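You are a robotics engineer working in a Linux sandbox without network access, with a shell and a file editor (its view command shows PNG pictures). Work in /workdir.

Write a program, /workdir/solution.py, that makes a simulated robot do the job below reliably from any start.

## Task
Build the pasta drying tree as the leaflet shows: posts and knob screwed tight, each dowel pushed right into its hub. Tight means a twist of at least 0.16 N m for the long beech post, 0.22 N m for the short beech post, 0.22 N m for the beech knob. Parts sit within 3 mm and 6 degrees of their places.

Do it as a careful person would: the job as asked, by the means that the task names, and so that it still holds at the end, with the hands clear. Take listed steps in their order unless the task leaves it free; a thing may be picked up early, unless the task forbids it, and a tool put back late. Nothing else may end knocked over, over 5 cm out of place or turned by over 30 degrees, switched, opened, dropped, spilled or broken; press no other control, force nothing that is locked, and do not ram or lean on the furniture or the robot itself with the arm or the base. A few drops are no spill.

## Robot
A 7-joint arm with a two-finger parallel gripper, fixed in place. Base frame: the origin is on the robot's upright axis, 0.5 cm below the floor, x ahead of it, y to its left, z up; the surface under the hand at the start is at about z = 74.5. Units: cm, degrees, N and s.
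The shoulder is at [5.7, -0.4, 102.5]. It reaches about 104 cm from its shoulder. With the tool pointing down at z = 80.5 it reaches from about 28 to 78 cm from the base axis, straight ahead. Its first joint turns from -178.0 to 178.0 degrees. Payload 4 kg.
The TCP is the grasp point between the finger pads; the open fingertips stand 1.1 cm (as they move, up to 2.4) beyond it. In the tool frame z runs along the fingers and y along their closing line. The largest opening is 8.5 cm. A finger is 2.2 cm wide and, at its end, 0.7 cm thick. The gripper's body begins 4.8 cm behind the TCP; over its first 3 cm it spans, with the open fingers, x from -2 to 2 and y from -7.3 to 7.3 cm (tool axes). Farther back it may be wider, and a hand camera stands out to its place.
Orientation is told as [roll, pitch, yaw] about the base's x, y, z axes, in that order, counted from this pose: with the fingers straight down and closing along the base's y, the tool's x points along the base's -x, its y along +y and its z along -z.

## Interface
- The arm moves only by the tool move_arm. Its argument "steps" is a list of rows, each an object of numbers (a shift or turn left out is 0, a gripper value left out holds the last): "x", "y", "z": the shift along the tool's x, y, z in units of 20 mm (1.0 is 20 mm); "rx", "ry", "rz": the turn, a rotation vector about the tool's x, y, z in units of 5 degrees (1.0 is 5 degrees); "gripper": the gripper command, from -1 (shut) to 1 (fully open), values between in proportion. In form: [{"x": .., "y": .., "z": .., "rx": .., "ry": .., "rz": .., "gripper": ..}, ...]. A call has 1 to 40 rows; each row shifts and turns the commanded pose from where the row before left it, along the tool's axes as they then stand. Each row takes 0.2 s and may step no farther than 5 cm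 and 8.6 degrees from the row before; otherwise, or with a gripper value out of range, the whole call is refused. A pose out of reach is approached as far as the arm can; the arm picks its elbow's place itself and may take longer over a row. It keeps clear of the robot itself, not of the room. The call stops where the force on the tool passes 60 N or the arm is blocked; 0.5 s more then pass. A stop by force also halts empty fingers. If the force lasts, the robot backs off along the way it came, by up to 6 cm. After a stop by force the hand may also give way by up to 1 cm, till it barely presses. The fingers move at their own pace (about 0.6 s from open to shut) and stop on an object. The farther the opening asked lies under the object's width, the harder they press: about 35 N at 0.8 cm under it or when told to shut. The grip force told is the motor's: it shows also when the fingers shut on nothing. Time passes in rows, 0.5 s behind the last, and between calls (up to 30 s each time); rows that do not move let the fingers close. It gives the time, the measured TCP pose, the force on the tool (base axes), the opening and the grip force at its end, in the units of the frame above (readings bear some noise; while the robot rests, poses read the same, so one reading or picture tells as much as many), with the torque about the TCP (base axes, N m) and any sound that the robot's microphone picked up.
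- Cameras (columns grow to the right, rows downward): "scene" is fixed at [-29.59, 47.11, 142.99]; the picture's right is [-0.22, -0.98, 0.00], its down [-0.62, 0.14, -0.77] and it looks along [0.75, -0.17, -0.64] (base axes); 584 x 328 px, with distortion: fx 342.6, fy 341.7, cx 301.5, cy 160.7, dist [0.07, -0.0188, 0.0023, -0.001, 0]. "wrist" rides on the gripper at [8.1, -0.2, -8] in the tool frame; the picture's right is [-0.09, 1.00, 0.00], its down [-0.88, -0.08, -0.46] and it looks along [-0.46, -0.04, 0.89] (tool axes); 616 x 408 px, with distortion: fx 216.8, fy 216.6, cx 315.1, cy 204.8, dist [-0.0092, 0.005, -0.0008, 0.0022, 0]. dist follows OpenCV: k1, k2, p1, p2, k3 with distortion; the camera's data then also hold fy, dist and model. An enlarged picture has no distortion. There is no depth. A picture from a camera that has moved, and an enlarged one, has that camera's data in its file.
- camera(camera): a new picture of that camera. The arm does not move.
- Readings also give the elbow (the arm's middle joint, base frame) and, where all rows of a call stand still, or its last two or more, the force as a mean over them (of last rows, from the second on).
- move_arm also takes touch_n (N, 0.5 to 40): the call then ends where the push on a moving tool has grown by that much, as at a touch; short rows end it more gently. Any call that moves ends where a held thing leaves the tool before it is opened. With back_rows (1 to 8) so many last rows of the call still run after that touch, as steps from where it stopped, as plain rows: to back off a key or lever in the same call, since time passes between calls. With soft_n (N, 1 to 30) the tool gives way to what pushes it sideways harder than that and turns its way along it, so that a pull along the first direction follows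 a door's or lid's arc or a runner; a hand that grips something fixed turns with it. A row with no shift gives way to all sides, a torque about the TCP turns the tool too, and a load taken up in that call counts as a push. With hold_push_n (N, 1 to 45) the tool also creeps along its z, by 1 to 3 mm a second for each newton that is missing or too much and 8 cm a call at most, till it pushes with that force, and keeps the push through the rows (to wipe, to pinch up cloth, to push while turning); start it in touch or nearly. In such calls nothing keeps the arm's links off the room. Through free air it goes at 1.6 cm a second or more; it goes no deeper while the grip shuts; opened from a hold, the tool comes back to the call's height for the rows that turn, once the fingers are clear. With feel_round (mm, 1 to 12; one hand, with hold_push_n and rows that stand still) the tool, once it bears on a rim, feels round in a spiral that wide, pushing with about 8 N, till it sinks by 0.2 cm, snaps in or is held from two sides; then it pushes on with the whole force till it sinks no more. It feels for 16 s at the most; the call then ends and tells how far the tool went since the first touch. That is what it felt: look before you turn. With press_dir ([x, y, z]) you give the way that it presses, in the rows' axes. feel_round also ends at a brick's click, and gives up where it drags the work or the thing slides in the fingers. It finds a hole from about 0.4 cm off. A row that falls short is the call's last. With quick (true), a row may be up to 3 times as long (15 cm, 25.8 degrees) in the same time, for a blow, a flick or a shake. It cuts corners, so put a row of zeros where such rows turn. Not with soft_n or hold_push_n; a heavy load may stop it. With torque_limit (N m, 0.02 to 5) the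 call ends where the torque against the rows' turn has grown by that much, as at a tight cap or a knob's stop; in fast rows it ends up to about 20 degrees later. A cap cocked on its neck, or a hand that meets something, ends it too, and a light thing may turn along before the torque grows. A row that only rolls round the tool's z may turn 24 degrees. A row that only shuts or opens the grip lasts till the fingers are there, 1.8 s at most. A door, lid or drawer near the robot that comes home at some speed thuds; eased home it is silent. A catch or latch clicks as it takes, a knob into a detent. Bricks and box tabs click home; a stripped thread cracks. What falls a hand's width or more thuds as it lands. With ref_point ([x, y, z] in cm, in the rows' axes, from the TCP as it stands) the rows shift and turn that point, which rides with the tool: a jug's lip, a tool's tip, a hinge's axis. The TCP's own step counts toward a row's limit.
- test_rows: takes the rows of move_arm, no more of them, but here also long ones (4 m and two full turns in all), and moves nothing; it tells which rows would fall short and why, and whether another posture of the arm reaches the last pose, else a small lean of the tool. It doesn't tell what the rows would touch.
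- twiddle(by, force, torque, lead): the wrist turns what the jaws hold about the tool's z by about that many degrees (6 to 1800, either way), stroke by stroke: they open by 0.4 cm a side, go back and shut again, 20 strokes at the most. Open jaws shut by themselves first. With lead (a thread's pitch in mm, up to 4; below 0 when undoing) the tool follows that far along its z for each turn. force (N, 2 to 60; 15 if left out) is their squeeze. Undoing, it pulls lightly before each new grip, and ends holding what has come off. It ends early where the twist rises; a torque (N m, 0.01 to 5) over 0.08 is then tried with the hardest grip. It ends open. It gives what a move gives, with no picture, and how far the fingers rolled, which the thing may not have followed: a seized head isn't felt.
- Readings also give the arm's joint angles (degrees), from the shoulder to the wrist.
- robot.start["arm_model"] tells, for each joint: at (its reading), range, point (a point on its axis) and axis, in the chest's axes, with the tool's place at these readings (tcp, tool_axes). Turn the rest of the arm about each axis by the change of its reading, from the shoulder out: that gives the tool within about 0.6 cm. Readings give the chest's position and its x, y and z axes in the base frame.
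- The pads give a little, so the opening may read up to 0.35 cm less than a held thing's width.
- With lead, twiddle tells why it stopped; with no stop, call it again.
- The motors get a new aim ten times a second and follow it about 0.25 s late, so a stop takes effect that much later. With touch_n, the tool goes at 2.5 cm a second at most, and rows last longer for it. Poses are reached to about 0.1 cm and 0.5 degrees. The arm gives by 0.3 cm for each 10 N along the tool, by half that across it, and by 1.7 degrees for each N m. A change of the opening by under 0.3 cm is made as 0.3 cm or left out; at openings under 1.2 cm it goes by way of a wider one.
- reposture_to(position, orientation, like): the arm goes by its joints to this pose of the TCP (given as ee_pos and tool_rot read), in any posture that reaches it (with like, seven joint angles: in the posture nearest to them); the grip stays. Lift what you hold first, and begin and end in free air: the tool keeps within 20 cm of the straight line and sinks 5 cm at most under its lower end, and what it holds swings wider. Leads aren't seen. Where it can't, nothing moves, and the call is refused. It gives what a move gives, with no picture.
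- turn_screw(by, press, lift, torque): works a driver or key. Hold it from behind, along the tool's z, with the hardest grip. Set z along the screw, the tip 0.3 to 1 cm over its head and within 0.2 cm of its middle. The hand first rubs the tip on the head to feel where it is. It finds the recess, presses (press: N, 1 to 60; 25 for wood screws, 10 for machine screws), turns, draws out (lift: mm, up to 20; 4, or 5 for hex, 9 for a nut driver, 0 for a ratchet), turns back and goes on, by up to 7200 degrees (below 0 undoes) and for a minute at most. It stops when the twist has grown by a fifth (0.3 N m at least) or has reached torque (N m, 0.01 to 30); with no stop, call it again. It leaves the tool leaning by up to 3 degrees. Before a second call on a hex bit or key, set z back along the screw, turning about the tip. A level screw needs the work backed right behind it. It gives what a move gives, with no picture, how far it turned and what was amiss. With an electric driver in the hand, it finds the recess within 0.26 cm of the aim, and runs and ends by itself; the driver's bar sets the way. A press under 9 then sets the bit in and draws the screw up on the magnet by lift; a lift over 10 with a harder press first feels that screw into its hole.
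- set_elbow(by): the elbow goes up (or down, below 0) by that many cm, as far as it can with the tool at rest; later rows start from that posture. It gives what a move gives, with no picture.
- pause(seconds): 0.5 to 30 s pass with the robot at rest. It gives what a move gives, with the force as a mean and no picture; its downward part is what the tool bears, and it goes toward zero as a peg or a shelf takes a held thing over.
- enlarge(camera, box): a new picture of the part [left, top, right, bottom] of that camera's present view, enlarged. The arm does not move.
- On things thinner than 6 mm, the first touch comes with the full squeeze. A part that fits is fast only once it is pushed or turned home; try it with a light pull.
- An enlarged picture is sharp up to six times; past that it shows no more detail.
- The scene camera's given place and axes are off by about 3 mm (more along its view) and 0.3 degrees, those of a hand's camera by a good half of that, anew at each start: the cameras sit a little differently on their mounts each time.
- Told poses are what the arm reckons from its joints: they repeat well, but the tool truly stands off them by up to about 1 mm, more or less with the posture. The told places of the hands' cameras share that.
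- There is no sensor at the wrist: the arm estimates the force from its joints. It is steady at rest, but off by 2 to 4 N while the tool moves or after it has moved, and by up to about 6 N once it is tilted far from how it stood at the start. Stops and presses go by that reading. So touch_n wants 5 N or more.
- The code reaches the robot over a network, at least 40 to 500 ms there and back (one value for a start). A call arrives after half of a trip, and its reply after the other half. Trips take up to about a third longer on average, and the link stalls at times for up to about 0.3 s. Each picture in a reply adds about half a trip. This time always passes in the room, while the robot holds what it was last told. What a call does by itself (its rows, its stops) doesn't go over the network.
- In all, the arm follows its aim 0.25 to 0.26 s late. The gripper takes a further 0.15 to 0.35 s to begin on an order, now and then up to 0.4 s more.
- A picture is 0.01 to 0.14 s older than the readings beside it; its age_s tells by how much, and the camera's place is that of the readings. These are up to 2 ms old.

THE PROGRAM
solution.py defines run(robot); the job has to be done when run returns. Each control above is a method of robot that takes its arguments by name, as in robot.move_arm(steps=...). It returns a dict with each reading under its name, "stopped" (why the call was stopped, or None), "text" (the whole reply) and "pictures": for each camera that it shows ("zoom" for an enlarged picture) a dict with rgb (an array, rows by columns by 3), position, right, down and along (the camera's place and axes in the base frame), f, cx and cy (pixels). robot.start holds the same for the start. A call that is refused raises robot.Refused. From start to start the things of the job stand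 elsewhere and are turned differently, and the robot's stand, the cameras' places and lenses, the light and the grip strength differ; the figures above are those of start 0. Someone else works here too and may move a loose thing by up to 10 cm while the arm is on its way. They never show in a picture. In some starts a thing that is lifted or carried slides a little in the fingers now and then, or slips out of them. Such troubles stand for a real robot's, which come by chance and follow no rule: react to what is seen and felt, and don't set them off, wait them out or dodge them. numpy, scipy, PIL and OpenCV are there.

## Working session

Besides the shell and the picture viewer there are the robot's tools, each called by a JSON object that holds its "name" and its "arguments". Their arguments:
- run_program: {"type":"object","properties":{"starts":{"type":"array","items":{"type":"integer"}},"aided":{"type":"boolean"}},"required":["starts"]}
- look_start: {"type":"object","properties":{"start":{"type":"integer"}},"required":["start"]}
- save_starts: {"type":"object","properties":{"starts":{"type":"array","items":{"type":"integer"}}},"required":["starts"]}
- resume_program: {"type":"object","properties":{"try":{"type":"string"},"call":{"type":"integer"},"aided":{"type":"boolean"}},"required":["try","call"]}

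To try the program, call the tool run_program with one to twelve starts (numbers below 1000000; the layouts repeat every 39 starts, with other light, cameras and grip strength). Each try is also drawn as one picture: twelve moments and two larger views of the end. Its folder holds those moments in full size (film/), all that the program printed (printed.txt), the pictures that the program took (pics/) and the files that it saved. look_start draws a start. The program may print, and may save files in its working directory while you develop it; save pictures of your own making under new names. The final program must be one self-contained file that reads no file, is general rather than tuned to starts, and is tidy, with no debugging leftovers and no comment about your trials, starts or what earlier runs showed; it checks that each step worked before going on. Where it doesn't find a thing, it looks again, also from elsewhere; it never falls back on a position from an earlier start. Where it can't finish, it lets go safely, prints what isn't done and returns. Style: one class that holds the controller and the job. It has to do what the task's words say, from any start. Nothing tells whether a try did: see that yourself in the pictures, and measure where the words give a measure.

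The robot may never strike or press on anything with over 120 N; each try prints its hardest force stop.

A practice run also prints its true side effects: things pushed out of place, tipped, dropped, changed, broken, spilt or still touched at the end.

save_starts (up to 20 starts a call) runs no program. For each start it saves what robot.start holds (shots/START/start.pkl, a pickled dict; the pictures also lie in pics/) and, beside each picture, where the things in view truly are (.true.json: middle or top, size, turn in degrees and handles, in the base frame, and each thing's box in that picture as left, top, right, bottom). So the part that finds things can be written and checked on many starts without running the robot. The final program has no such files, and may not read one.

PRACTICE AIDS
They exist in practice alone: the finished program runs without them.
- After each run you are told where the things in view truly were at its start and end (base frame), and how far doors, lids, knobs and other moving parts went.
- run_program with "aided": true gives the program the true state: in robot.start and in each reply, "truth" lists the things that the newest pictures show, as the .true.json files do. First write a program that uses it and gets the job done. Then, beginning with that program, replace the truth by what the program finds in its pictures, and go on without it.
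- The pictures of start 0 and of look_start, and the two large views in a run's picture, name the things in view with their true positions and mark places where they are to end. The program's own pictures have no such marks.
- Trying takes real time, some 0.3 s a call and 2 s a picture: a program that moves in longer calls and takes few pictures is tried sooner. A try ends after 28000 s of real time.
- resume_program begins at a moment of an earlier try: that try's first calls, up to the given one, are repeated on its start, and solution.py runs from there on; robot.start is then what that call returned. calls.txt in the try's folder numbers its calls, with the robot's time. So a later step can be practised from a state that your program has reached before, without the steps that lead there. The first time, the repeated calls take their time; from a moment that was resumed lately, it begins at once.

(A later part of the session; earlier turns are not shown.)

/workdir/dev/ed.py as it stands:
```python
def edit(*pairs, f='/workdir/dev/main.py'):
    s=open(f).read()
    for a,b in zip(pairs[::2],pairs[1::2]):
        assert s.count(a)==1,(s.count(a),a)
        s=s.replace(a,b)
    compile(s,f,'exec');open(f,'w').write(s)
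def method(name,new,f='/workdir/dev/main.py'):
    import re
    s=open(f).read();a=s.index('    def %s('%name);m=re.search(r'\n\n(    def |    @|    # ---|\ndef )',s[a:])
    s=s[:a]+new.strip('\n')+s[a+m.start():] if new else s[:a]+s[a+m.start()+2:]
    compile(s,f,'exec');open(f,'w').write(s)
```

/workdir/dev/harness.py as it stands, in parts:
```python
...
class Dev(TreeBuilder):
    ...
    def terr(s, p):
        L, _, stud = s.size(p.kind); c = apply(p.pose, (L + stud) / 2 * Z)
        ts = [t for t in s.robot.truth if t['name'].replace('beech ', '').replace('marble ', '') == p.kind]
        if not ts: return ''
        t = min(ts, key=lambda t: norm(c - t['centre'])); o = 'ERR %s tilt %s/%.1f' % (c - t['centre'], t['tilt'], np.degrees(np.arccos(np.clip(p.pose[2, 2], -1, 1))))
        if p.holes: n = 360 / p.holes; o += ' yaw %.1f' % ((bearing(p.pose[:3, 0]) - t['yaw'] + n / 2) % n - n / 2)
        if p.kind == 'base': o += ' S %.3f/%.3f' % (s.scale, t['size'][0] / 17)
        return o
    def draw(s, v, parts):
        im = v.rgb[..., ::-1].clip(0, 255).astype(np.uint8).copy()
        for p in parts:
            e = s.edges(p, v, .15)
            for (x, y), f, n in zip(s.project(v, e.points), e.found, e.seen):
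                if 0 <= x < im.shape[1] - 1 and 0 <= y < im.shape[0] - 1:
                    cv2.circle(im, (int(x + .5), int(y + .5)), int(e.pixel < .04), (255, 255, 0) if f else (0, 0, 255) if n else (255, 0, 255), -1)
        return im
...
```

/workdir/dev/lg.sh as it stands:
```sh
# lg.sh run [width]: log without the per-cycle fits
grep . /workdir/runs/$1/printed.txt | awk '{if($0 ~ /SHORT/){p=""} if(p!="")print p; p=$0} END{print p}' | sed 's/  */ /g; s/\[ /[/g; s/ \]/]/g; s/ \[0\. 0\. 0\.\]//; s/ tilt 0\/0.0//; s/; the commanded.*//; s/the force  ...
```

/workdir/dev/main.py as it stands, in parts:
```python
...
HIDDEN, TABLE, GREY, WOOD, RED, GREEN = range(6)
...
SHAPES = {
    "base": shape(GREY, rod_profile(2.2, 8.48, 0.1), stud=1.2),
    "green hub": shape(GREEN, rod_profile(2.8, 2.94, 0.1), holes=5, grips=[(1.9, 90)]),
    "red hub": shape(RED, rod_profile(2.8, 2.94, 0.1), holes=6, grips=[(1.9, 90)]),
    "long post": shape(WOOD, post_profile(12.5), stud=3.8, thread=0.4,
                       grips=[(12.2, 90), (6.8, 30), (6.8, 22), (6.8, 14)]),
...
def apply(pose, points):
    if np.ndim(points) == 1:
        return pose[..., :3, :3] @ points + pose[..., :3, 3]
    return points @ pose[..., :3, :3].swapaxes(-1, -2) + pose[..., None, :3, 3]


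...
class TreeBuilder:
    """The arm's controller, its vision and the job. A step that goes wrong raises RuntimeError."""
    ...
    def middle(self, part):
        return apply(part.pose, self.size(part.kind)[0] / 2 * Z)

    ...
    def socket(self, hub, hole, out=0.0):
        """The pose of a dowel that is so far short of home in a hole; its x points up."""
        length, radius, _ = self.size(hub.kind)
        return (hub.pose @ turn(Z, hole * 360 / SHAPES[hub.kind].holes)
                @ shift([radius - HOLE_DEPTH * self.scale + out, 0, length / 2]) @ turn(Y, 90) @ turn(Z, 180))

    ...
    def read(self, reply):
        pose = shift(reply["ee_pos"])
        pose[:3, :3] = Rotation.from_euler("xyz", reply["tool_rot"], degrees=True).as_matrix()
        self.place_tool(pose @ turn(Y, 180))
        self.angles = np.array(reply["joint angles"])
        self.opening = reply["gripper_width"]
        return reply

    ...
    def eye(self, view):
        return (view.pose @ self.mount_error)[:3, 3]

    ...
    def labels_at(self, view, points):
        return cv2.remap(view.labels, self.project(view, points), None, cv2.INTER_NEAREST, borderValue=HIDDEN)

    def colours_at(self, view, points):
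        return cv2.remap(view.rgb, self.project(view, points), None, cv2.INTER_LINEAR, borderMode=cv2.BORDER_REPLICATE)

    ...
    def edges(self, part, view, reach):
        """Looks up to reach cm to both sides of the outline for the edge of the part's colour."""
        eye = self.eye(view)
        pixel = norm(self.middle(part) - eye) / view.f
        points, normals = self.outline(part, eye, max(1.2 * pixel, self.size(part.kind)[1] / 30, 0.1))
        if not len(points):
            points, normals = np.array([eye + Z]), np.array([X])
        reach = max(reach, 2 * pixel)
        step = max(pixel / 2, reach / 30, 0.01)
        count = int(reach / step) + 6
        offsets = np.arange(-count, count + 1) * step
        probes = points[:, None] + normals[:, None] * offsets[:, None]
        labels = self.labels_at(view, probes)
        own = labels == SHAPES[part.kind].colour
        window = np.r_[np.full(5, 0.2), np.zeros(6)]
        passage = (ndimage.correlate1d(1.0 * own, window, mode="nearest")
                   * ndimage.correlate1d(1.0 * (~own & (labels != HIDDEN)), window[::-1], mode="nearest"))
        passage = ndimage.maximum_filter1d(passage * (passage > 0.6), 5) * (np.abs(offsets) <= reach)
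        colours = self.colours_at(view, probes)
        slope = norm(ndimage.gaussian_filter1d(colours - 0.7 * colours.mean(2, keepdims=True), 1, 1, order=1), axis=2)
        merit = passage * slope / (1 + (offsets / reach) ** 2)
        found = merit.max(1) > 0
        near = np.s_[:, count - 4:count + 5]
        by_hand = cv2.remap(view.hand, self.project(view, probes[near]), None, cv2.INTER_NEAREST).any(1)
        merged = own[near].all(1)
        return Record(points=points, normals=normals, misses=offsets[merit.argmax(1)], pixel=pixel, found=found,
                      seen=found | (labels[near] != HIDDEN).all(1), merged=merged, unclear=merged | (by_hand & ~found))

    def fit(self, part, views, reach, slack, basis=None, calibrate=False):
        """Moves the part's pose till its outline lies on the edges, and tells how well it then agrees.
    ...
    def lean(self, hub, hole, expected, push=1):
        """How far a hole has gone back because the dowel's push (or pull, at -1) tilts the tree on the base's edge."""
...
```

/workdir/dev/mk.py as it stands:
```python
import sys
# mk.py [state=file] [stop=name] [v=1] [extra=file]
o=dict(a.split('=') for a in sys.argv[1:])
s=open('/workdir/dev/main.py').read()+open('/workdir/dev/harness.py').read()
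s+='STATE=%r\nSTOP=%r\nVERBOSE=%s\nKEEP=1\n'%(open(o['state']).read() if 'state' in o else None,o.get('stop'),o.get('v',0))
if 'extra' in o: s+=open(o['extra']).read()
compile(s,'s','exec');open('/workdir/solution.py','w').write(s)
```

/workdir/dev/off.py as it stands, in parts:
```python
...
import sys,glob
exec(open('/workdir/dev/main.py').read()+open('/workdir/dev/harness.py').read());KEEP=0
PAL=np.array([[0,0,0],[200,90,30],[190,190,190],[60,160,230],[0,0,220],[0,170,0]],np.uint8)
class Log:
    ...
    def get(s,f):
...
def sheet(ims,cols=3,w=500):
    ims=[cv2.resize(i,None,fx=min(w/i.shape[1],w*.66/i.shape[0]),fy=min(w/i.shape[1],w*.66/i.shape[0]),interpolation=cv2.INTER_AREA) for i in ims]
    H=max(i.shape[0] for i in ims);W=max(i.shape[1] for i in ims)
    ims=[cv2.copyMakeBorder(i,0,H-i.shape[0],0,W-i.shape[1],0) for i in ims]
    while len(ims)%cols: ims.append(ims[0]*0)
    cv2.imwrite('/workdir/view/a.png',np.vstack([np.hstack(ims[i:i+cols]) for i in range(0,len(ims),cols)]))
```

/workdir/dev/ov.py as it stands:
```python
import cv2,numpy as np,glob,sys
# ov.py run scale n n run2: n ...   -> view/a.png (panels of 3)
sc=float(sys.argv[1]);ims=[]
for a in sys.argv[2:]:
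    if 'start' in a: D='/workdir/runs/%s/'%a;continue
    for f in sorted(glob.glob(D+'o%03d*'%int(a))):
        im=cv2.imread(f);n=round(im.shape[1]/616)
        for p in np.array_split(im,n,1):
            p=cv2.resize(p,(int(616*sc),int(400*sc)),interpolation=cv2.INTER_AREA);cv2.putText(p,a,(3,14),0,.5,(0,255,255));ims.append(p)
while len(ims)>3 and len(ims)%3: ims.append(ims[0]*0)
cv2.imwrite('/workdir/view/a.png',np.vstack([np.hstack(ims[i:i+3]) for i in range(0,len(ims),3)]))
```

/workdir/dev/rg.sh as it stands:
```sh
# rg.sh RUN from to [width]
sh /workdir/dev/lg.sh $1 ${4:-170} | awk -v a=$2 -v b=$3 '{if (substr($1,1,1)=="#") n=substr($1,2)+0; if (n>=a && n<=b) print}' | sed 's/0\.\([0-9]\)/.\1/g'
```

```bash
cd /workdir/dev && cp main.py main_060.py && cat > t30.py <<'E'
# refit all logged dowel fits with merit from the current main.py
import sys
src=sys.argv[1]
exec(open('/workdir/dev/off.py').read().replace('dev/main.py','dev/'+src))
out=[]
for run in sys.argv[3:]:
    L=Log(run); seen=set()
    for f in L.fits:
        if 'dowel' not in f['kind'] or f['n'] in seen: continue
        seen.add(f['n'])
        try: b,part,views,_=L.get(f)
        except KeyError: continue
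        glare=max((v.rgb.min(2)>225).mean() for v in views)
        where='held' if part is b.held else 'tree' if part in b.tree else 'loose'
        m=TreeBuilder.fit(b,part,views,*f['args'])
        ts=[t for t in f['truth'] if t['name']==part.kind]
        e=min((b.middle(part)-t['centre'] for t in ts),key=norm) if ts else np.full(3,np.nan)
        out.append((run,f['n'],where,m,e,part.pose))
pickle.dump(out,open(sys.argv[2],'wb'))
E
python - <<'E'
from ed import *
edit('''        labels = self.labels_at(view, probes)
        own = labels == SHAPES[part.kind].colour
        window = np.r_[np.full(5, 0.2), np.zeros(6)]
        passage = (ndimage.correlate1d(1.0 * own, window, mode="nearest")
                   * ndimage.correlate1d(1.0 * (~own & (labels != HIDDEN)), window[::-1], mode="nearest"))
        passage = ndimage.maximum_filter1d(passage * (passage > 0.6), 5) * (np.abs(offsets) <= reach)
        colours = self.colours_at(view, probes)
''','''        labels, colours = self.labels_at(view, probes), self.colours_at(view, probes)
        own = labels == SHAPES[part.kind].colour
        # Glare may bleach a dowel's flank. Only for a dowel in the hand or the tree is white safe to take for wood.
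        glare = (labels == GREY) & (colours[..., 0] > 235) & ("dowel" in part.kind and part in [*self.tree, self.held])
        inside = np.array([own, own | glare])
        window = np.r_[np.full(5, 0.2), np.zeros(6)]
        passage = (ndimage.correlate1d(1.0 * inside, window, mode="nearest")
                   * ndimage.correlate1d(1.0 * (~inside & (labels != HIDDEN)), window[::-1], mode="nearest")).max(0)
        passage = ndimage.maximum_filter1d(passage * (passage > 0.6), 5) * (np.abs(offsets) <= reach)
''',"merged = own[near].all(1)","merged = inside[1][near].all(1)")
E
cd ../runs; for r in 037_* 039_* 044_* 060_*; do echo -n "$r "; grep "fit .* dowel" $r/printed.txt | awk '{if($6<0.65)n++;t++}END{print n+0,t}'; done
```

```text
037_start10 11 115
037_start11 15 125
037_start13 19 124
037_start16 13 119
037_start17 19 121
037_start19 25 148
037_start20 21 124
037_start21 0 
037_start6 13 130
037_start8 12 130
039_start62 62 189
039_start64 18 125
039_start65 17 125
039_start66 11 125
039_start67 18 135
039_start71 23 130
039_start73 18 115
039_start74 14 137
039_start75 15 115
039_start76 21 145
039_start77 13 115
039_start80 15 115
044_start725 63 247
044_start829 26 185
060_start829 11 38
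```

```bash
cd /workdir/dev && R="060_start829 044_start829 044_start725 039_start62 039_start71 039_start76 039_start64 037_start19 037_start20 037_start13"; export OMP_NUM_THREADS=1 OPENBLAS_NUM_THREADS=1; (timeout 560 python t30.py main_060.py /tmp/a.pkl $R & timeout 560 python t30.py main.py /tmp/b.pkl $R; wait); cat > t31.py <<'E'
import pickle,numpy as np
np.set_printoptions(precision=2,suppress=True)
A,B=[pickle.load(open('/tmp/%s.pkl'%k,'rb')) for k in 'ab']
for w in('held','tree','loose'):
    for nm,L in(('old',A),('new',B)):
        m=np.array([x[3] for x in L if x[2]==w]);e=np.array([np.linalg.norm(x[4]) for x in L if x[2]==w])
        print(w,nm,len(m),'merit',np.percentile(m,[0,2,10,50]),'err',np.nanpercentile(e,[50,90,98,100]))
for a,b in zip(A,B):
    d=np.linalg.norm(a[4]-b[4])
    if d>.08 or b[3]<.56: print(a[0],a[1],a[2],'%.2f %.2f'%(a[3],b[3]),a[4],b[4])
E
python t31.py | head -70
```

```text
Traceback (most recent call last):
  File "/workdir/dev/t30.py", line 11, in <module>
    try: b,part,views,_=L.get(f)
                        ~~~~~^^^
  File "<string>", line 9, in get
zlib.error: Error -5 while decompressing data: incomplete or truncated stream
Traceback (most recent call last):
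  File "/workdir/dev/t30.py", line 11, in <module>
    try: b,part,views,_=L.get(f)
                        ~~~~~^^^
  File "<string>", line 9, in get
zlib.error: Error -5 while decompressing data: incomplete or truncated stream
Traceback (most recent call last):
  File "/workdir/dev/t31.py", line 3, in <module>
    A,B=[pickle.load(open('/tmp/%s.pkl'%k,'rb')) for k in 'ab']
                     ~~~~^^^^^^^^^^^^^^^^^^^^^^
FileNotFoundError: [Errno 2] No such file or directory: '/tmp/a.pkl'
```

```bash
cd /workdir/dev && grep -c "glare" main.py; R="044_start829 044_start725 039_start62 039_start71 039_start76 039_start64 037_start19 037_start20 037_start13"; export OMP_NUM_THREADS=1 OPENBLAS_NUM_THREADS=1; (timeout 560 python t30.py main_060.py /tmp/a.pkl $R & timeout 560 python t30.py main.py /tmp/b.pkl $R; wait); python t31.py | head -70
```

```text
2
held old 119 merit [0.4  0.5  0.6  0.92] err [0.11 0.3  5.83 5.86]
held new 119 merit [0.35 0.5  0.58 0.91] err [0.11 0.28 5.83 5.86]
tree old 149 merit [0.7  0.73 0.79 0.91] err [0.11 0.21 0.25 0.26]
tree new 149 merit [0.57 0.64 0.73 0.88] err [0.11 0.21 0.25 0.26]
loose old 204 merit [0.34 0.46 0.75 0.82] err [ 0.11  0.22 34.12 42.2 ]
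loose new 204 merit [0.34 0.46 0.75 0.82] err [ 0.11  0.22 34.12 42.2 ]
044_start725 714 held 0.61 0.53 [ 0.1  -0.31  0.04] [ 0.09 -0.31  0.13]
044_start725 810 held 0.41 0.36 [-0.03  0.26 -0.16] [-0.03  0.26 -0.17]
044_start725 811 held 0.55 0.53 [-0.02  0.36  0.01] [0.05 0.35 0.01]
044_start725 813 held 0.40 0.35 [-0.    0.27 -0.14] [-0.01  0.27 -0.04]
044_start725 851 held 0.56 0.50 [-0.26 -2.3  -5.3 ] [-0.26 -2.3  -5.3 ]
044_start725 852 held 0.55 0.50 [-0.27 -2.3  -5.3 ] [-0.27 -2.3  -5.3 ]
044_start725 854 held 0.50 0.50 [-0.21 -2.3  -5.29] [-0.21 -2.3  -5.29]
044_start725 870 held 0.50 0.50 [-0.17 -2.33 -5.37] [-0.17 -2.33 -5.37]
044_start725 871 held 0.54 0.50 [-0.2  -2.34 -5.36] [-0.2  -2.34 -5.36]
044_start725 873 held 0.50 0.50 [-0.17 -2.33 -5.36] [-0.17 -2.33 -5.36]
039_start62 317 loose 0.35 0.35 [-32.28  27.19  -0.39] [-32.28  27.19  -0.39]
039_start62 348 loose 0.34 0.34 [-32.58  22.2   -0.44] [-32.58  22.2   -0.44]
039_start62 378 loose 0.49 0.49 [-33.91  -3.72   0.09] [-33.91  -3.72   0.09]
039_start62 381 loose 0.50 0.50 [-33.92  -3.71   0.08] [-33.92  -3.71   0.08]
039_start62 395 loose 0.34 0.34 [-32.3   26.92  -0.4 ] [-32.3   26.92  -0.4 ]
039_start62 426 loose 0.46 0.46 [-33.74   0.59   0.09] [-33.74   0.59   0.09]
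039_start62 457 loose 0.42 0.42 [-33.3   10.01  -0.4 ] [-33.3   10.01  -0.4 ]
037_start19 353 held 0.76 0.92 [-0.12 -0.15  0.02] [ 0.04 -0.03  0.06]
```

```bash
cd /workdir/dev && python - <<'E'
from ed import *
edit("merged = inside[1][near].all(1)","merged = own[near].all(1) | glare[near].all(1)")
E
R="044_start829 044_start725 039_start62 039_start71 039_start76 039_start64 037_start19 037_start20 037_start13"; export OMP_NUM_THREADS=1 OPENBLAS_NUM_THREADS=1; timeout 560 python t30.py main.py /tmp/b.pkl $R;  python t31.py | grep -v "start62.*loose\|725 8" | head -40; python - <<'E'
import pickle,collections
B=pickle.load(open('/tmp/b.pkl','rb'));print(collections.Counter(x[0] for x in B))
E
```

```text
held old 119 merit [0.4  0.5  0.6  0.92] err [0.11 0.3  5.83 5.86]
held new 119 merit [0.38 0.5  0.6  0.92] err [0.11 0.28 5.83 5.86]
tree old 149 merit [0.7  0.73 0.79 0.91] err [0.11 0.21 0.25 0.26]
tree new 149 merit [0.7  0.73 0.79 0.91] err [0.11 0.21 0.25 0.26]
loose old 204 merit [0.34 0.46 0.75 0.82] err [ 0.11  0.22 34.12 42.2 ]
loose new 204 merit [0.34 0.46 0.75 0.82] err [ 0.11  0.22 34.12 42.2 ]
044_start725 714 held 0.61 0.61 [ 0.1  -0.31  0.04] [ 0.09 -0.31  0.13]
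037_start19 353 held 0.76 0.92 [-0.12 -0.15  0.02] [ 0.04 -0.03  0.06]
Counter({'044_start725': 79, '044_start829': 59, '039_start62': 56, '037_start19': 50, '039_start76': 48, '037_start20': 46, '037_start13': 46, '039_start71': 44, '039_start64': 44})
```

```bash
cd /workdir/dev && cat > t32.py <<'E'
import sys
exec(open('/workdir/dev/off.py').read().replace('dev/main.py','dev/'+sys.argv[1]))
L=Log('060_start829'); st=[f for f in Log('044_start829').fits if 192<f['n']<215][0]['state']; seen=set()
for f in L.fits:
    if 'dowel' not in f['kind'] or f['n'] in seen or f['n']<370: continue
    seen.add(f['n']); f['state']=st
    b,part,views,_=L.get(f); b.tree.append(part)
    m=TreeBuilder.fit(b,part,views,*f['args']); print(f['n'],'%.2f'%m,b.terr(part))
E
python t32.py main_060.py; echo; python t32.py main.py
```

```text
371 0.58 ERR [-0.05 -0.07  0.04] tilt 89/90.0
372 0.62 ERR [-0.04 -0.08  0.07] tilt 89/90.2
374 0.56 ERR [-0.05 -0.08  0.05] tilt 89/90.0
392 0.76 ERR [ 0.01 -0.09 -0.17] tilt 89/91.3
394 0.62 ERR [ 0.01 -0.12 -0.16] tilt 89/91.4
398 0.62 ERR [-0.03 -0.06 -0.16] tilt 89/91.4
415 0.93 ERR [ 0.03 -0.17 -0.07] tilt 89/90.7
417 0.58 ERR [ 0.01 -0.14 -0.06] tilt 89/90.7
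421 0.71 ERR [-0.03 -0.1  -0.06] tilt 89/90.7
445 0.92 ERR [ 0.02 -0.16 -0.07] tilt 90/90.0

371 0.95 ERR [-0.05 -0.07  0.03] tilt 89/90.1
372 0.83 ERR [-0.05 -0.08  0.07] tilt 89/90.1
374 0.95 ERR [-0.04 -0.08  0.04] tilt 89/90.1
392 0.95 ERR [ 0.01 -0.09 -0.17] tilt 89/91.3
394 0.81 ERR [ 0.01 -0.12 -0.16] tilt 89/91.3
398 0.79 ERR [-0.03 -0.06 -0.16] tilt 89/91.4
415 0.93 ERR [ 0.03 -0.17 -0.07] tilt 89/90.7
417 0.78 ERR [ 0.   -0.14 -0.06] tilt 89/90.7
421 0.83 ERR [-0.04 -0.1  -0.06] tilt 89/90.7
445 0.92 ERR [ 0.02 -0.16 -0.07] tilt 90/90.0
```

```bash
cd /workdir && awk 'length>120' dev/main.py; python dev/mk.py && echo ok
```

```text
ok
```

{"name": "run_program", "arguments": {"starts": [14,725,829,62], "aided": true}}

```text
start 14: the program ran to its end; ended at 1746 s after 674 calls; force stops 0; side effects: none; picture: runs/061_start14/film.png
truly, at the start (base frame, cm): marble base middle [43.0, 50.4, 75.7], turned 137.0 degrees; green hub middle [23.4, 47.4, 75.4], turned -24.0 degrees; short dowel middle [4.7, 68.5, 76.0], turned -17.0 degrees; short dowel middle [7.9, 67.5, 76.0], turned -17.0 degrees; short dowel middle [11.1, 66.5, 76.0], turned -17.0 degrees; short dowel middle [14.3, 65.5, 76.0], turned -17.0 degrees; short dowel middle [17.5, 64.5, 76.0], turned -17.0 degrees; red hub middle [31.0, 39.2, 75.4], turned -15.0 degrees; long dowel middle [67.1, 29.6, 76.0], turned -31.0 degrees; long dowel middle [70.0, 27.9, 76.0], turned -31.0 degrees; long dowel middle [72.9, 26.2, 76.0], turned -31.0 degrees; long dowel middle [75.8, 24.4, 76.0], turned -31.0 degrees; long dowel middle [78.7, 22.7, 76.0], turned -31.0 degrees; long dowel middle [81.6, 21.0, 76.0], turned -31.0 degrees; long beech post middle [31.9, 66.1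, 75.8], turned -129.0 degrees; short beech post middle [55.5, 33.3, 75.7], turned 68.0 degrees
truly, at the end (base frame, cm): marble base middle [35.4, 39.2, 75.7], turned 121.0 degrees; green hub middle [35.4, 39.2, 90.8], turned 46.0 degrees; short dowel middle [32.0, 45.6, 90.8], turned -152.0 degrees; short dowel middle [41.9, 36.0, 90.8], turned -117.0 degrees; short dowel middle [28.3, 37.9, 90.8], turned 100.0 degrees; short dowel middle [34.3, 32.0, 90.7], turned 171.0 degrees; short dowel middle [40.4, 44.4, 90.8], turned -44.0 degrees; red hub middle [35.4, 39.2, 101.6], turned -34.0 degrees; long dowel middle [44.2, 43.6, 101.5], turned -64.0 degrees; long dowel middle [26.5, 34.8, 101.5], turned 116.0 degrees; long dowel middle [36.0, 49.0, 101.5], turned -5.0 degrees; long dowel middle [34.6, 29.4, 101.5], turned 176.0 degrees; long dowel middle [43.5, 33.6, 101.4], turned -125.0 degrees; long dowel middle [27.2, 44.8, 101.6], turned 56.0 degrees; long beech post middle [35.4, 39.2, 84.7], turned -96.0 degrees; short beech post middle [35.4, 39.2, 98.2], turned 41.0 degrees

start 725: the program ran to its end; ended at 1891 s after 771 calls; force stops 0; side effects: none; picture: runs/061_start725/film.png
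truly, at the start (base frame, cm): marble base middle [47.3, -17.4, 76.4], turned -99.0 degrees; green hub middle [40.2, -31.7, 76.1], turned -102.0 degrees; short dowel middle [58.8, 19.9, 76.7], turned -110.0 degrees; short dowel middle [57.7, 17.0, 76.7], turned -110.0 degrees; short dowel middle [56.7, 14.2, 76.7], turned -110.0 degrees; short dowel middle [55.7, 11.4, 76.7], turned -110.0 degrees; short dowel middle [54.6, 8.5, 76.7], turned -110.0 degrees; red hub middle [35.4, 4.6, 76.1], turned 3.0 degrees; long dowel middle [36.7, -44.1, 76.7], turned -62.0 degrees; long dowel middle [38.1, -46.8, 76.7], turned -62.0 degrees; long dowel middle [39.4, -49.2, 76.7], turned -62.0 degrees; long dowel middle [40.9, -52.1, 76.7], turned -62.0 degrees; long dowel middle [42.4, -54.7, 76.7], turned -62.0 degrees; long dowel middle [43.7, -57.2, 76.7], turned -62.0 degrees; long beech post middle [56.9, -29.3, 76.5], turned 73.0 degrees; short beech post middle [53.0, -3.2, 76.5], turned -175.0 degrees
truly, at the end (base frame, cm): marble base middle [47.3, -17.8, 76.4], turned -111.0 degrees; green hub middle [47.2, -17.8, 90.0], turned -90.0 degrees; short dowel middle [51.0, -12.6, 90.0], turned -36.0 degrees; short dowel middle [47.2, -24.4, 90.0], turned 180.0 degrees; short dowel middle [41.0, -19.8, 90.0], turned 107.0 degrees; short dowel middle [43.5, -12.5, 90.0], turned 35.0 degrees; short dowel middle [53.4, -19.9, 90.0], turned -109.0 degrees; red hub middle [47.3, -17.8, 99.7], turned -41.0 degrees; long dowel middle [53.9, -23.7, 99.7], turned -131.0 degrees; long dowel middle [40.6, -12.0, 99.7], turned 48.0 degrees; long dowel middle [55.7, -15.0, 99.7], turned -71.0 degrees; long dowel middle [38.9, -20.7, 99.7], turned 109.0 degrees; long dowel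 middle [49.0, -9.2, 99.7], turned -12.0 degrees; long dowel middle [45.6, -26.5, 99.7], turned -11.0 degrees; long beech post middle [47.3, -17.8, 84.6], turned -138.0 degrees; short beech post middle [47.3, -17.8, 96.7], turned -147.0 degrees

start 829: the program ran to its end; ended at 1918 s after 725 calls; force stops 0; side effects: none; picture: runs/061_start829/film.png
truly, at the start (base frame, cm): marble base middle [47.8, 25.3, 75.7], turned -70.0 degrees; green hub middle [31.8, 16.9, 75.4], turned -140.0 degrees; short dowel middle [33.6, 62.6, 76.0], turned -23.0 degrees; short dowel middle [36.6, 61.3, 76.0], turned -23.0 degrees; short dowel middle [39.4, 60.2, 76.0], turned -23.0 degrees; short dowel middle [42.6, 58.9, 76.0], turned -23.0 degrees; short dowel middle [45.6, 57.6, 76.0], turned -23.0 degrees; red hub middle [33.6, 39.5, 75.4], turned 76.0 degrees; long dowel middle [63.6, 4.8, 76.0], turned -57.0 degrees; long dowel middle [65.2, 2.2, 76.0], turned -57.0 degrees; long dowel middle [67.1, -0.6, 76.0], turned -57.0 degrees; long dowel middle [68.9, -3.3, 76.0], turned -57.0 degrees; long dowel middle [70.7, -6.0, 76.0], turned -57.0 degrees; long dowel middle [72.5, -8.7, 76.0], turned -57.0 degrees; long beech post middle [60.8, 19.2, 75.8], turned -114.0 degrees; short beech post middle [53.0, 52.0, 75.8], turned -142.0 degrees
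truly, at the end (base frame, cm): marble base middle [44.6, 25.7, 75.7], turned -120.0 degrees; green hub middle [44.6, 25.8, 90.3], turned 176.0 degrees; short dowel middle [42.9, 32.5, 90.3], turned -166.0 degrees; short dowel middle [49.9, 21.2, 90.3], turned 49.0 degrees; short dowel middle [41.9, 19.3, 90.3], turned -23.0 degrees; short dowel middle [37.6, 26.3, 90.3], turned -95.0 degrees; short dowel middle [50.5, 29.5, 90.1], turned 124.0 degrees; red hub middle [44.6, 25.7, 100.7], turned 9.0 degrees; long dowel middle [54.0, 27.2, 100.6], turned -81.0 degrees; long dowel middle [35.2, 24.2, 100.6], turned 99.0 degrees; long dowel middle [48.1, 34.5, 100.6], turned -22.0 degrees; long dowel middle [41.1, 16.9, 100.7], turned 158.0 degrees; long dowel middle [50.6, 18.3, 100.7], turned -141.0 degrees; long dowel middle [38.7, 33.1, 100.7], turned 38.0 degrees; long beech post middle [44.6, 25.7, 84.5], turned 149.0 degrees; short beech post middle [44.6, 25.7, 97.4], turned -87.0 degrees

start 62: the program ran to its end; ended at 1710 s after 691 calls; force stops 0; side effects: none; picture: runs/061_start62/film.png
truly, at the start (base frame, cm): marble base middle [47.3, -17.4, 76.4], turned -99.0 degrees; green hub middle [40.2, -31.7, 76.1], turned -102.0 degrees; short dowel middle [58.8, 19.9, 76.7], turned -110.0 degrees; short dowel middle [57.7, 17.0, 76.7], turned -110.0 degrees; short dowel middle [56.7, 14.2, 76.7], turned -110.0 degrees; short dowel middle [55.7, 11.4, 76.7], turned -110.0 degrees; short dowel middle [54.6, 8.5, 76.7], turned -110.0 degrees; red hub middle [35.4, 4.6, 76.1], turned 3.0 degrees; long dowel middle [36.7, -44.1, 76.7], turned -62.0 degrees; long dowel middle [38.1, -46.8, 76.7], turned -62.0 degrees;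 long dowel middle [39.4, -49.2, 76.7], turned -62.0 degrees; long dowel middle [40.9, -52.1, 76.7], turned -62.0 degrees; long dowel middle [42.4, -54.7, 76.7], turned -62.0 degrees; long dowel middle [43.7, -57.2, 76.7], turned -62.0 degrees; long beech post middle [56.9, -29.3, 76.5], turned 73.0 degrees; short beech post middle [53.0, -3.2, 76.5], turned -175.0 degrees
truly, at the end (base frame, cm): marble base middle [47.1, -17.6, 76.4], turned -127.0 degrees; green hub middle [47.1, -17.6, 90.0], turned -102.0 degrees; short dowel middle [51.9, -13.3, 90.0], turned -48.0 degrees; short dowel middle [45.7, -24.0, 90.0], turned 167.0 degrees; short dowel middle [40.6, -18.2, 90.0], turned 95.0 degrees; short dowel middle [44.5, -11.7, 90.0], turned 24.0 degrees; short dowel middle [52.7, -20.9, 90.0], turned -120.0 degrees; red hub middle [47.1, -17.7, 99.7], turned -51.0 degrees; long dowel middle [52.6, -24.6, 99.7], turned -141.0 degrees; long dowel middle [41.6, -10.7, 99.7], turned 38.0 degrees; long dowel middle [55.9, -16.4, 99.7], turned -82.0 degrees; long dowel middle [38.3, -18.9, 99.7], turned 97.0 degrees; long dowel middle [50.4, -9.5, 99.8], turned -22.0 degrees; long dowel middle [43.7, -25.9, 99.7], turned -23.0 degrees; long beech post middle [47.1, -17.6, 84.6], turned -156.0 degrees; short beech post middle [47.1, -17.6, 96.7], turned -148.0 degrees
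```

```bash
cd /workdir && cp dev/main.py solution.py; cat dev/sm.py; python dev/sm.py 061_start14 061_start725 061_start829 061_start62 | cut -c1-260
```

```text
import sys,re
# compact summary of runs; -a shows untroubled steps too
ALL='-a' in sys.argv
def flush(o,gaps):
    m=re.findall(r'G(-?[\d.]+)/([-\dp]*)',o)
    if m: gaps.append('%s/%s:%d'%(*m[-1],o.count('|')))
    if o and (ALL or '**' in o or '{' in o or len(m)>1 or 'bearings' in o or 'noplan' in o): print(o.replace('0.','.')[:900])
for run in sys.argv[1:]:
    if run=='-a': continue
    print('--',run);o='';gaps=[]
    for l in open('/workdir/runs/%s/printed.txt'%run):
        l=re.sub(' +',' ',l.strip()).replace('[ ','[')
        if l.startswith('=='): 
            flush(o,gaps)
            w=l.split();o=w[1].replace('add_branch_','').replace('stack_','').replace('dowel_greenhub_','').replace('dowel_redhub_','')+'@'+w[3]
        elif 'SHORT' in l: w=l.split();o+='|%d,%d'%tuple(round(100*float(x)) for x in w[3].split('/'))
        elif 'GAP' in l: w=l.split();o+=' G%d/%s'%(round(100*float(w[3])),round(100*float(w[5])) if 'true' in w else '')+('p%d'%round(10*float(w[-1])) if 'pitch' in w else '')
        elif ' SET ' in l: o+=' '+l[l.index('['):l.index(']')+1]
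        elif 'rolled' in l: o+=' r'+re.search(r'rolled: (-?\d+)',l)[1]+('!' if 'asked' in l else '')
        elif ' plan ' in l: m=re.search(r"cost ([\d.]+)', (\d+)",l);o+=' g%s/%s'%(m[2],m[1]) if m else ' noplan'
        elif 'survey' in l: o+=' <'+l.split(' ',3)[3].replace(' missing {}','')+'>'
        elif l.startswith(('Trouble','CRASH','Not done','The tree')): o+=' **'+l[:60].replace('Trouble: ','').replace('the ','')+'@'+last
        elif l.startswith('END'): o+=' '+l[:l.index('mount')]
        elif 'heard' in l or 'limit at' in l or 'left the' in l or 'out of reach' in l or 'blocked' in l or 'slow' in l: o+=' {'+l.split()[0]+' '+l[l.rfind('[')+2:][:36]+'}'
        elif 'fit base' in l and 'bearings' in o and 'ERR' in l and re.search(r' -?0\. ?\] \[0',l) and 'S ' not in o and int(last)>15: o+=' '+l[l.index('ERR'):].replace('tilt 0/0.0 ','')
        if l.startswith('#'): last=l.split()[0][1:]
    flush(o,gaps);print('gaps',*gaps)
-- 061_start14
get_bearings@0 ERR [.01 .08 .05] S 1.049/1.047 <16>
greenhub@92 g0/.06 {#100 stopped in row 5: the held thing lef} **green hub slipped out of fingers.@100 <15> g0/.07 [.07 -.03 .2 ]
withdraw@673 **The tree is built.@673 END calls 674 t 1746 real 1969 
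gaps 0/5p7:5 2/-3p3:6 1/-8p6:7 2/4p7:8 -1/1p12:7 -1/-1p-1:6 7/3p-4:6 2/9p-2:6 9/-1p0:5 3/-9p-8:6 -1/7p5:7
-- 061_start725
get_bearings@0 ERR [.03 -.08 -.28] S .939/.941 <16>
short0@178 g0/.28|105,-2|63,8 G54/61p-3 g0/.01|33,6|0,7|-1,13 G-1/10p3
short1@238 g0/.43|111,12|76,14 G79/86p-11 g0/.25|65,9|31,15|0,11|-15,11|-23,20|-33,30|-39,24 G-1/8p-12 g3/.27|97,75|132,78|164,82|177,66|214,69|250,62|278,67|298,58|333,60|334,37|114,1|80,7|47,10|11,11|-5,19|-11,22 G1/8p-8
short3@397 g0/.28|102,5|75,4 G70/76p-14 g0/.02|50,-2|17,10|-9,15|-13,29 G3/15p3
long1@532 g0/.55|99,11|65,14 G66/78p-10 g0/.39|44,11|11,11|-2,33|-9,22|-10,28 G5/7p1
long3@625 g0/.40|95,3|66,14 G67/67p-13 g0/.22|41,8|8,12|-10,23|-15,22 G3/7p-1
long4@679 g0/.32|101,12|67,8 G67/71p-3 g0/.04|47,6|13,9|4,37|1,28 G4/-2p0
withdraw@770 **The tree is built.@770 END calls 771 t 1891 real 2258 
gaps -1/10p3:5 1/8p-8:25 -1/4p2:6 3/15p3:6 0/8p-1:6 2/7p-1:5 5/7p1:7 2/7p-4:5 3/7p-1:6 4/-2p0:6 -1/8p0:5
-- 061_start829
get_bearings@0 ERR [-.15 -.06 .08] S 1.002/1.012 <16>
longpost@45 g2/.40 [.17 -.04 .17] {#64 out of reach, approached as far as t} r900 r352! r0!
short1@257 g0/.60|130,3|96,9|61,6 G62/69p-8 g0/.30|49,8|16,8|-10,10|-23,15|-34,23|-40,21 G-1/9p4
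short2@318 g0/.56|118,3|84,2|45,11 G52/79p-10 g0/.13|37,1|9,7|-20,20|-26,24|-31,14 G-4/7p-7
long0@458 g0/.29|105,1|64,9 G67/69p-5 g0/.01|33,2|0,16|-3,28 G5/8p-5
withdraw@724 **The tree is built.@724 END calls 725 t 1918 real 2098 
gaps 5/10p-10:6 -1/9p4:9 -4/7p-7:8 -2/7p3:6 3/8p6:6 5/8p-5:5 3/10p-6:6 9/6p-4:5 -8/6p-2:6 -5/6p-4:6 12/6p0:6
-- 061_start62
get_bearings@0 ERR [.02 -.04 .08] S .940/.941 <16>
short0@179 g0/.28|107,5|76,9 G74/77p0 g0/.00|44,7|9,4|-5,22|-6,20 G-1/1p4
short2@278 g0/.37|106,1|65,14 G70/73p-2 g0/.19|56,1|24,21|-12,9|-29,14|-41,17 G1/10p2
short3@335 g0/.28|110,2|80,8|49,10 G45/52p17 g0/.03|32,7|1,9|-6,20|-7,19 G-3/12p3
long1@490 g0/.51|100,9|68,17 G67/67p0 g0/.31|45,7|8,11|-3,26|-8,30 G-1/9p-3
withdraw@690 **The tree is built.@690 END calls 691 t 1710 real 1940 
gaps -1/1p4:6 0/7p3:6 1/10p2:7 -3/12p3:7 1/2p8:6 -5/9p3:5 -1/9p-3:6 -4/4p3:5 4/4p-1:5 -1/1p5:5 -3/5p1:5
```

```bash
cd /workdir && sh dev/rg.sh 061_start725 272 325 170 | grep -v "trim off"; ls runs/061_start725/o3[01]*
```

```text
 #273 t951 fit short dowel .76 d [-0. .02 0.] [-0. -0. -0.] ERR [.06 -.08 .03] tilt 89/91.1
 #289 t983 SHORT -.39/.24 pos [-.16 -.15 -.64] F [1.1 .8 6.6] m .85 true -.00
 #295 t992 fit green hub .84 d [.07 -.27 .01] [0. 0. .1] ERR [.11 -.02 .02] yaw -1.2
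 #298 t995 fit short dowel .88 d [-0. -0. -.01] [.6 -1.2 0.] ERR [.1 -.13 .01] tilt 89/91.2
 #298 t995 GAP -.01 true .08 pitch -1.2
 #298 t995 plan short dowel [43.7 -12.7 89.9] ('cost .27', 3, [-3, 13, 0, 127, 37, 30, 98])
 #300 t998 fit short dowel .66 d [-.03 .02 .03] [-0. -0. -0.] ERR [.07 -.11 .04] tilt 89/91.2
 #304 t1005 fit short dowel .69 d [-.03 -.02 .01] [-0. -0. -.2] ERR [.06 -.12 .04] tilt 89/91.2
runs/061_start725/o300_shortdowel.jpg
runs/061_start725/o304_shortdowel.jpg
runs/061_start725/o306_greenhub.jpg
```

```bash
cd /workdir && grep . runs/061_start725/printed.txt | awk '/#245 /{p=1} p{print} /#335 /{exit}' | sed 's/  */ /g' | cut -c1-170 | head -70; python dev/ov.py 1.0 061_start725 304 306
```

```text
(no output)
```

View /workdir/view/a.png

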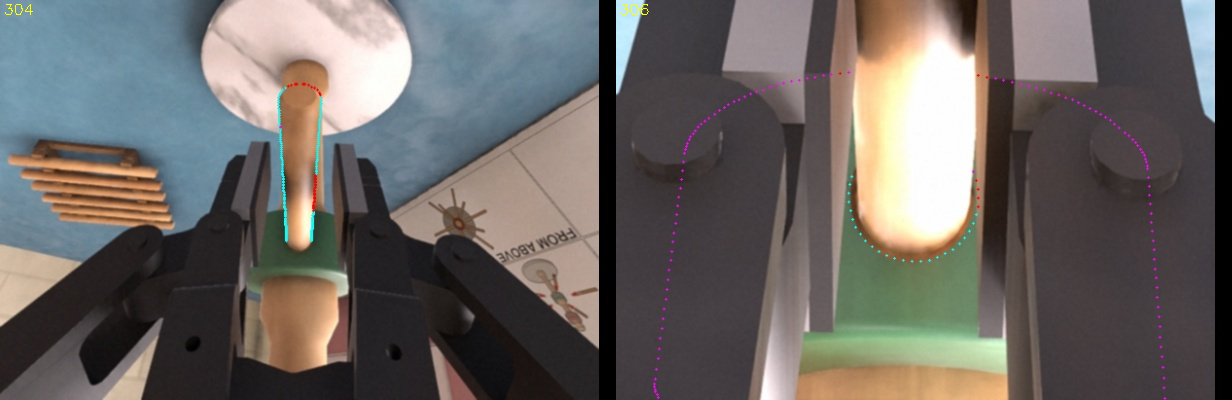

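```bash
cd /workdir && grep . runs/061_start725/printed.txt | sed 's/  */ /g' | awk '{n=substr($1,2)+0} n>=252&&n<=332' | cut -c1-170; cd dev; cat > t33.py <<'E'
from off import *
L=Log('061_start725');ims=[]
for n in (289,308,310,314,318,326):
    b,part,views,f=L.get(n); m=TreeBuilder.fit(b,part,views,*f['args']); ims.append(b.draw(views[0],[part]))
sheet(ims)
E
python t33.py
```

```text
 #256 t925 SHORT 1.11/0.12 pos [-0.15 -0.08 0.99] F [-2.9 -0.2 5.3] m 0.89 true 1.08
 #258 t929 SHORT 0.76/0.14 pos [-0.12 -0.08 0.62] F [-1.3 -0.2 5.4] m 0.86 true 0.86
 #264 t938 fit green hub 0.82 d [-0. -0.01 0.01] [0. 0. 0.1] ERR [ 0.05 -0.03 0.01] tilt 0/0.0 yaw -0.4
 #267 t940 fit short dowel 0.93 d [-0. -0. 0.11] [ 0.6 -1.1 0. ] ERR [ 0.09 -0.08 0.01] tilt 89/91.1
 #267 t940 GAP 0.79 true 0.86 pitch -1.1
 #267 t940 plan short dowel [ 43.2 -11.8 89.9] ('cost 0.25', 0, [-10, 15, 0, 119, 12, 39, 127])
 #269 t943 fit short dowel 0.73 d [-0.04 -0.03 0.02] [-0. -0. -0.1] ERR [ 0.06 -0.1 0.03] tilt 89/91.1
 #273 t951 fit short dowel 0.76 d [-0. 0.02 0. ] [-0. -0. -0.] ERR [ 0.06 -0.08 0.03] tilt 89/91.1
 #275 t952 fit green hub 0.89 d [-0.01 -0.03 -0. ] [0. 0. 0.] ERR [ 0.04 -0.05 0.01] tilt 0/0.0 yaw -0.4
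 #277 t957 SHORT 0.65/0.09 pos [-0.06 -0.12 0.56] F [-0.3 0.8 6.1] m 0.85 true 0.64
 #279 t961 SHORT 0.31/0.15 pos [-0.03 -0.05 0.17] F [-0.8 0.3 4.4] m 0.85 true 0.42
 #281 t965 SHORT -0.00/0.11 pos [-0.04 -0.1 -0.11] F [0.2 1. 6.7] m 0.84 true 0.05
 #283 t970 SHORT -0.15/0.11 pos [-0.05 -0.13 -0.27] F [-0.5 0.4 6.4] m 0.85 true 0.08
 #285 t974 SHORT -0.23/0.20 pos [-0.06 -0.07 -0.43] F [ 1.5 -0.2 6.8] m 0.86 true -0.00
 #287 t978 SHORT -0.33/0.30 pos [-0.02 -0.12 -0.63] F [1. 0. 7.2] m 0.84 true 0.05
 #289 t983 SHORT -0.39/0.24 pos [-0.16 -0.15 -0.64] F [1.1 0.8 6.6] m 0.85 true -0.00
 #295 t992 fit green hub 0.84 d [ 0.07 -0.27 0.01] [0. 0. 0.1] ERR [ 0.11 -0.02 0.02] tilt 0/0.0 yaw -1.2
 #298 t995 fit short dowel 0.88 d [-0. -0. -0.01] [ 0.6 -1.2 0. ] ERR [ 0.1 -0.13 0.01] tilt 89/91.2
 #298 t995 GAP -0.01 true 0.08 pitch -1.2
 #298 t995 plan short dowel [ 43.7 -12.7 89.9] ('cost 0.27', 3, [-3, 13, 0, 127, 37, 30, 98])
 #300 t998 fit short dowel 0.66 d [-0.03 0.02 0.03] [-0. -0. -0.] ERR [ 0.07 -0.11 0.04] tilt 89/91.2
 #304 t1005 fit short dowel 0.69 d [-0.03 -0.02 0.01] [-0. -0. -0.2] ERR [ 0.06 -0.12 0.04] tilt 89/91.2
 #306 t1007 fit green hub 0.84 d [ 0.01 -0.06 0. ] [0. 0. 0.] ERR [ 0.02 -0.08 0.02] tilt 0/0.0 yaw -1.2
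 #308 t1011 SHORT 0.97/0.75 pos [ 0.01 -0.01 0.22] F [-0.2 -1.4 -4.4] m 0.76 true 0.14
 #310 t1015 SHORT 1.32/0.78 pos [-0.02 -0.03 0.53] F [ 0. -0.8 -5.4] m 0.78 true 0.42
 #312 t1020 SHORT 1.64/0.82 pos [-0.06 -0.01 0.83] F [ 0.1 -2.8 -4.9] m 0.84 true 0.64
 #314 t1024 SHORT 1.77/0.66 pos [-0.07 -0.04 1.11] F [ 0.1 -2.1 -4.4] m 0.91 true 0.94
 #316 t1028 SHORT 2.14/0.69 pos [-0.13 -0.01 1.45] F [ 0. -1.7 -3.5] m 0.92 true 1.22
 #318 t1032 SHORT 2.50/0.62 pos [-0.21 0.09 1.88] F [-0.1 0.3 -0.6] m 0.91 true 1.66
 #320 t1036 SHORT 2.78/0.67 pos [-0.21 0.01 2.11] F [-0.1 1.6 -0.2] m 0.90 true 1.94
 #322 t1041 SHORT 2.98/0.58 pos [-0.21 0.09 2.41] F [-0.5 0.8 -1.9] m 0.90 true 2.24
 #324 t1045 SHORT 3.33/0.60 pos [-0.2 0.07 2.72] F [-0.2 1.1 -1.3] m 0.90 true 2.52
 #326 t1050 SHORT 3.34/0.37 pos [-0.22 0.09 2.98] F [ 0.1 0. -1.1] m 0.91 true 2.80
 #331 t1056 fit short dowel 0.76 d [-0.01 0.03 -0.13] [-0.1 -1.2 -0. ] ERR [ 0.08 -0.04 -0.02] tilt 88/91.2
 #331 t1056 fit short dowel 0.77 d [ 0.03 0. -0.03] [-0. 0.1 -0. ] ERR [ 0.06 -0. 0. ] tilt 88/91.1
```

View /workdir/view/a.png

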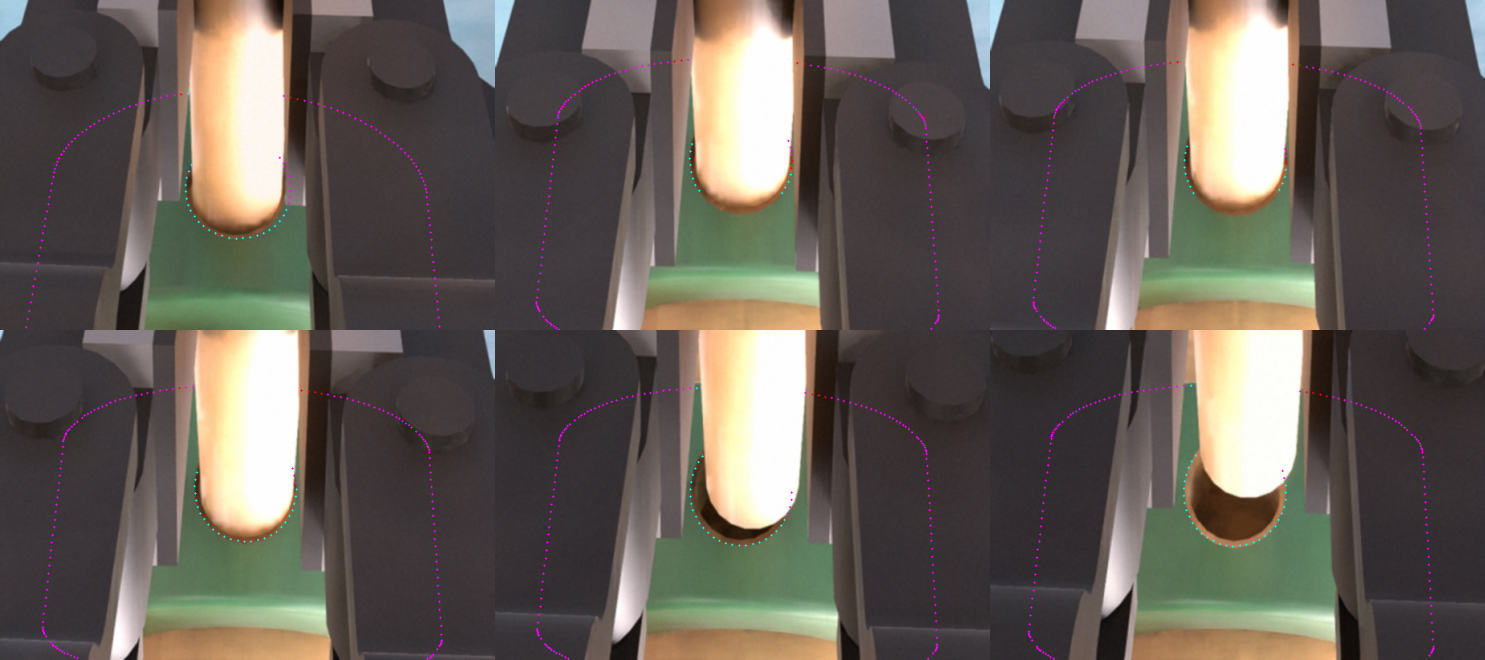

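```bash
cd /workdir/dev; grep SHORT ../runs/046_start829/printed.txt | awk '{printf "%s:%s ",$1,$4}'; echo; cat > t34.py <<'E'
from off import *
st=[f for f in Log('044_start829').fits if 192<f['n']<215][0]['state']
for run,n0,n1 in (('061_start725',306,326),('060_start829',281,303),('060_start829',423,429))+tuple(eval(sys.argv[1])):
    L=Log(run); F=[f for f in L.fits if n0<=f['n']<=n1 and 'hub' in f['kind']]
    for f in F: f['state']=f['state'] or st
    b,hub,views,f=L.get(F[0]); TreeBuilder.fit(b,hub,views,*f['args']); up=hub.pose
    hole=max(range(hub.holes),key=lambda h:b.socket(hub,h)[:3,2]@(b.eye(views[0])-up[:3,3]))
    o=[]
    for f in F[1:]:
        b,hub,views,_=L.get(f); b.hole_picture=lambda *a:views[0]; r=[]
        for push in(1,-1):
            hub.pose=up; r.append(TreeBuilder.lean(b,hub,hole,0,push))
        S=b.socket(hub,hole); TreeBuilder.fit(b,hub,views,.6,[0,.1,.3,0,0,0],S); r.append(-apply(inv(S),b.socket(hub,hole)[:3,3])[2])
        o.append(r)
    print(run,n0); print(np.array(o).T)
E
python t34.py "[]"
```

```text
#237:1.23/-0.00 #239:0.92/0.02 #241:0.51/0.01 #261:0.42/0.03 #263:0.09/0.07 #265:0.03/0.29 #267:0.01/0.29 #286:0.56/0.20 #288:0.87/0.23 #290:1.15/0.14 #292:1.47/0.11 #294:1.65/0.03 #296:1.87/-0.05 #298:2.35/0.12 #300:2.45/-0.08 #302:2.93/0.07 #304:3.21/0.03 #316:1.06/0.01 #318:0.58/-0.01 #320:0.13/0.02 #322:-0.00/0.02 #324:-0.01/0.25 #343:0.37/-0.02 #345:0.91/0.19 #347:1.04/0.03 #349:1.33/0.06 #351:1.78/0.16 #353:2.09/0.14 #355:2.42/0.18 #357:2.38/-0.25 #359:2.80/-0.11 #361:3.41/0.17 #373:1.07/0.03 #375:0.80/0.02 #377:0.35/0.01 #379:-0.04/0.01 #381:-0.07/0.19 #435:1.08/0.03 #437:0.67/0.02 
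061_start725 306
[[-0.04 -0.06 -0.07 -0.05 -0.07 -0.07 -0.07 -0.06 -0.07 -0.04]
 [ 0.74  0.77  0.83  0.6   0.66  0.6   0.65  0.56  0.58  0.31]
 [-0.12 -0.16 -0.22 -0.17 -0.22 -0.22 -0.25 -0.22 -0.26 -0.14]]
060_start829 281
[[-0.04 -0.03 -0.02 -0.02 -0.03 -0.04 -0.03 -0.03 -0.02 -0.02  0.01]
 [-0.23 -0.14 -0.12 -0.08 -0.15 -0.22 -0.16 -0.2  -0.14 -0.09  0.08]
 [-0.1  -0.07 -0.05 -0.03 -0.06 -0.09 -0.06 -0.08 -0.05 -0.03  0.02]]
060_start829 423
[[-0.02 -0.09 -0.17]
 [-0.05 -0.24 -0.47]
 [-0.04 -0.15 -0.32]]
```

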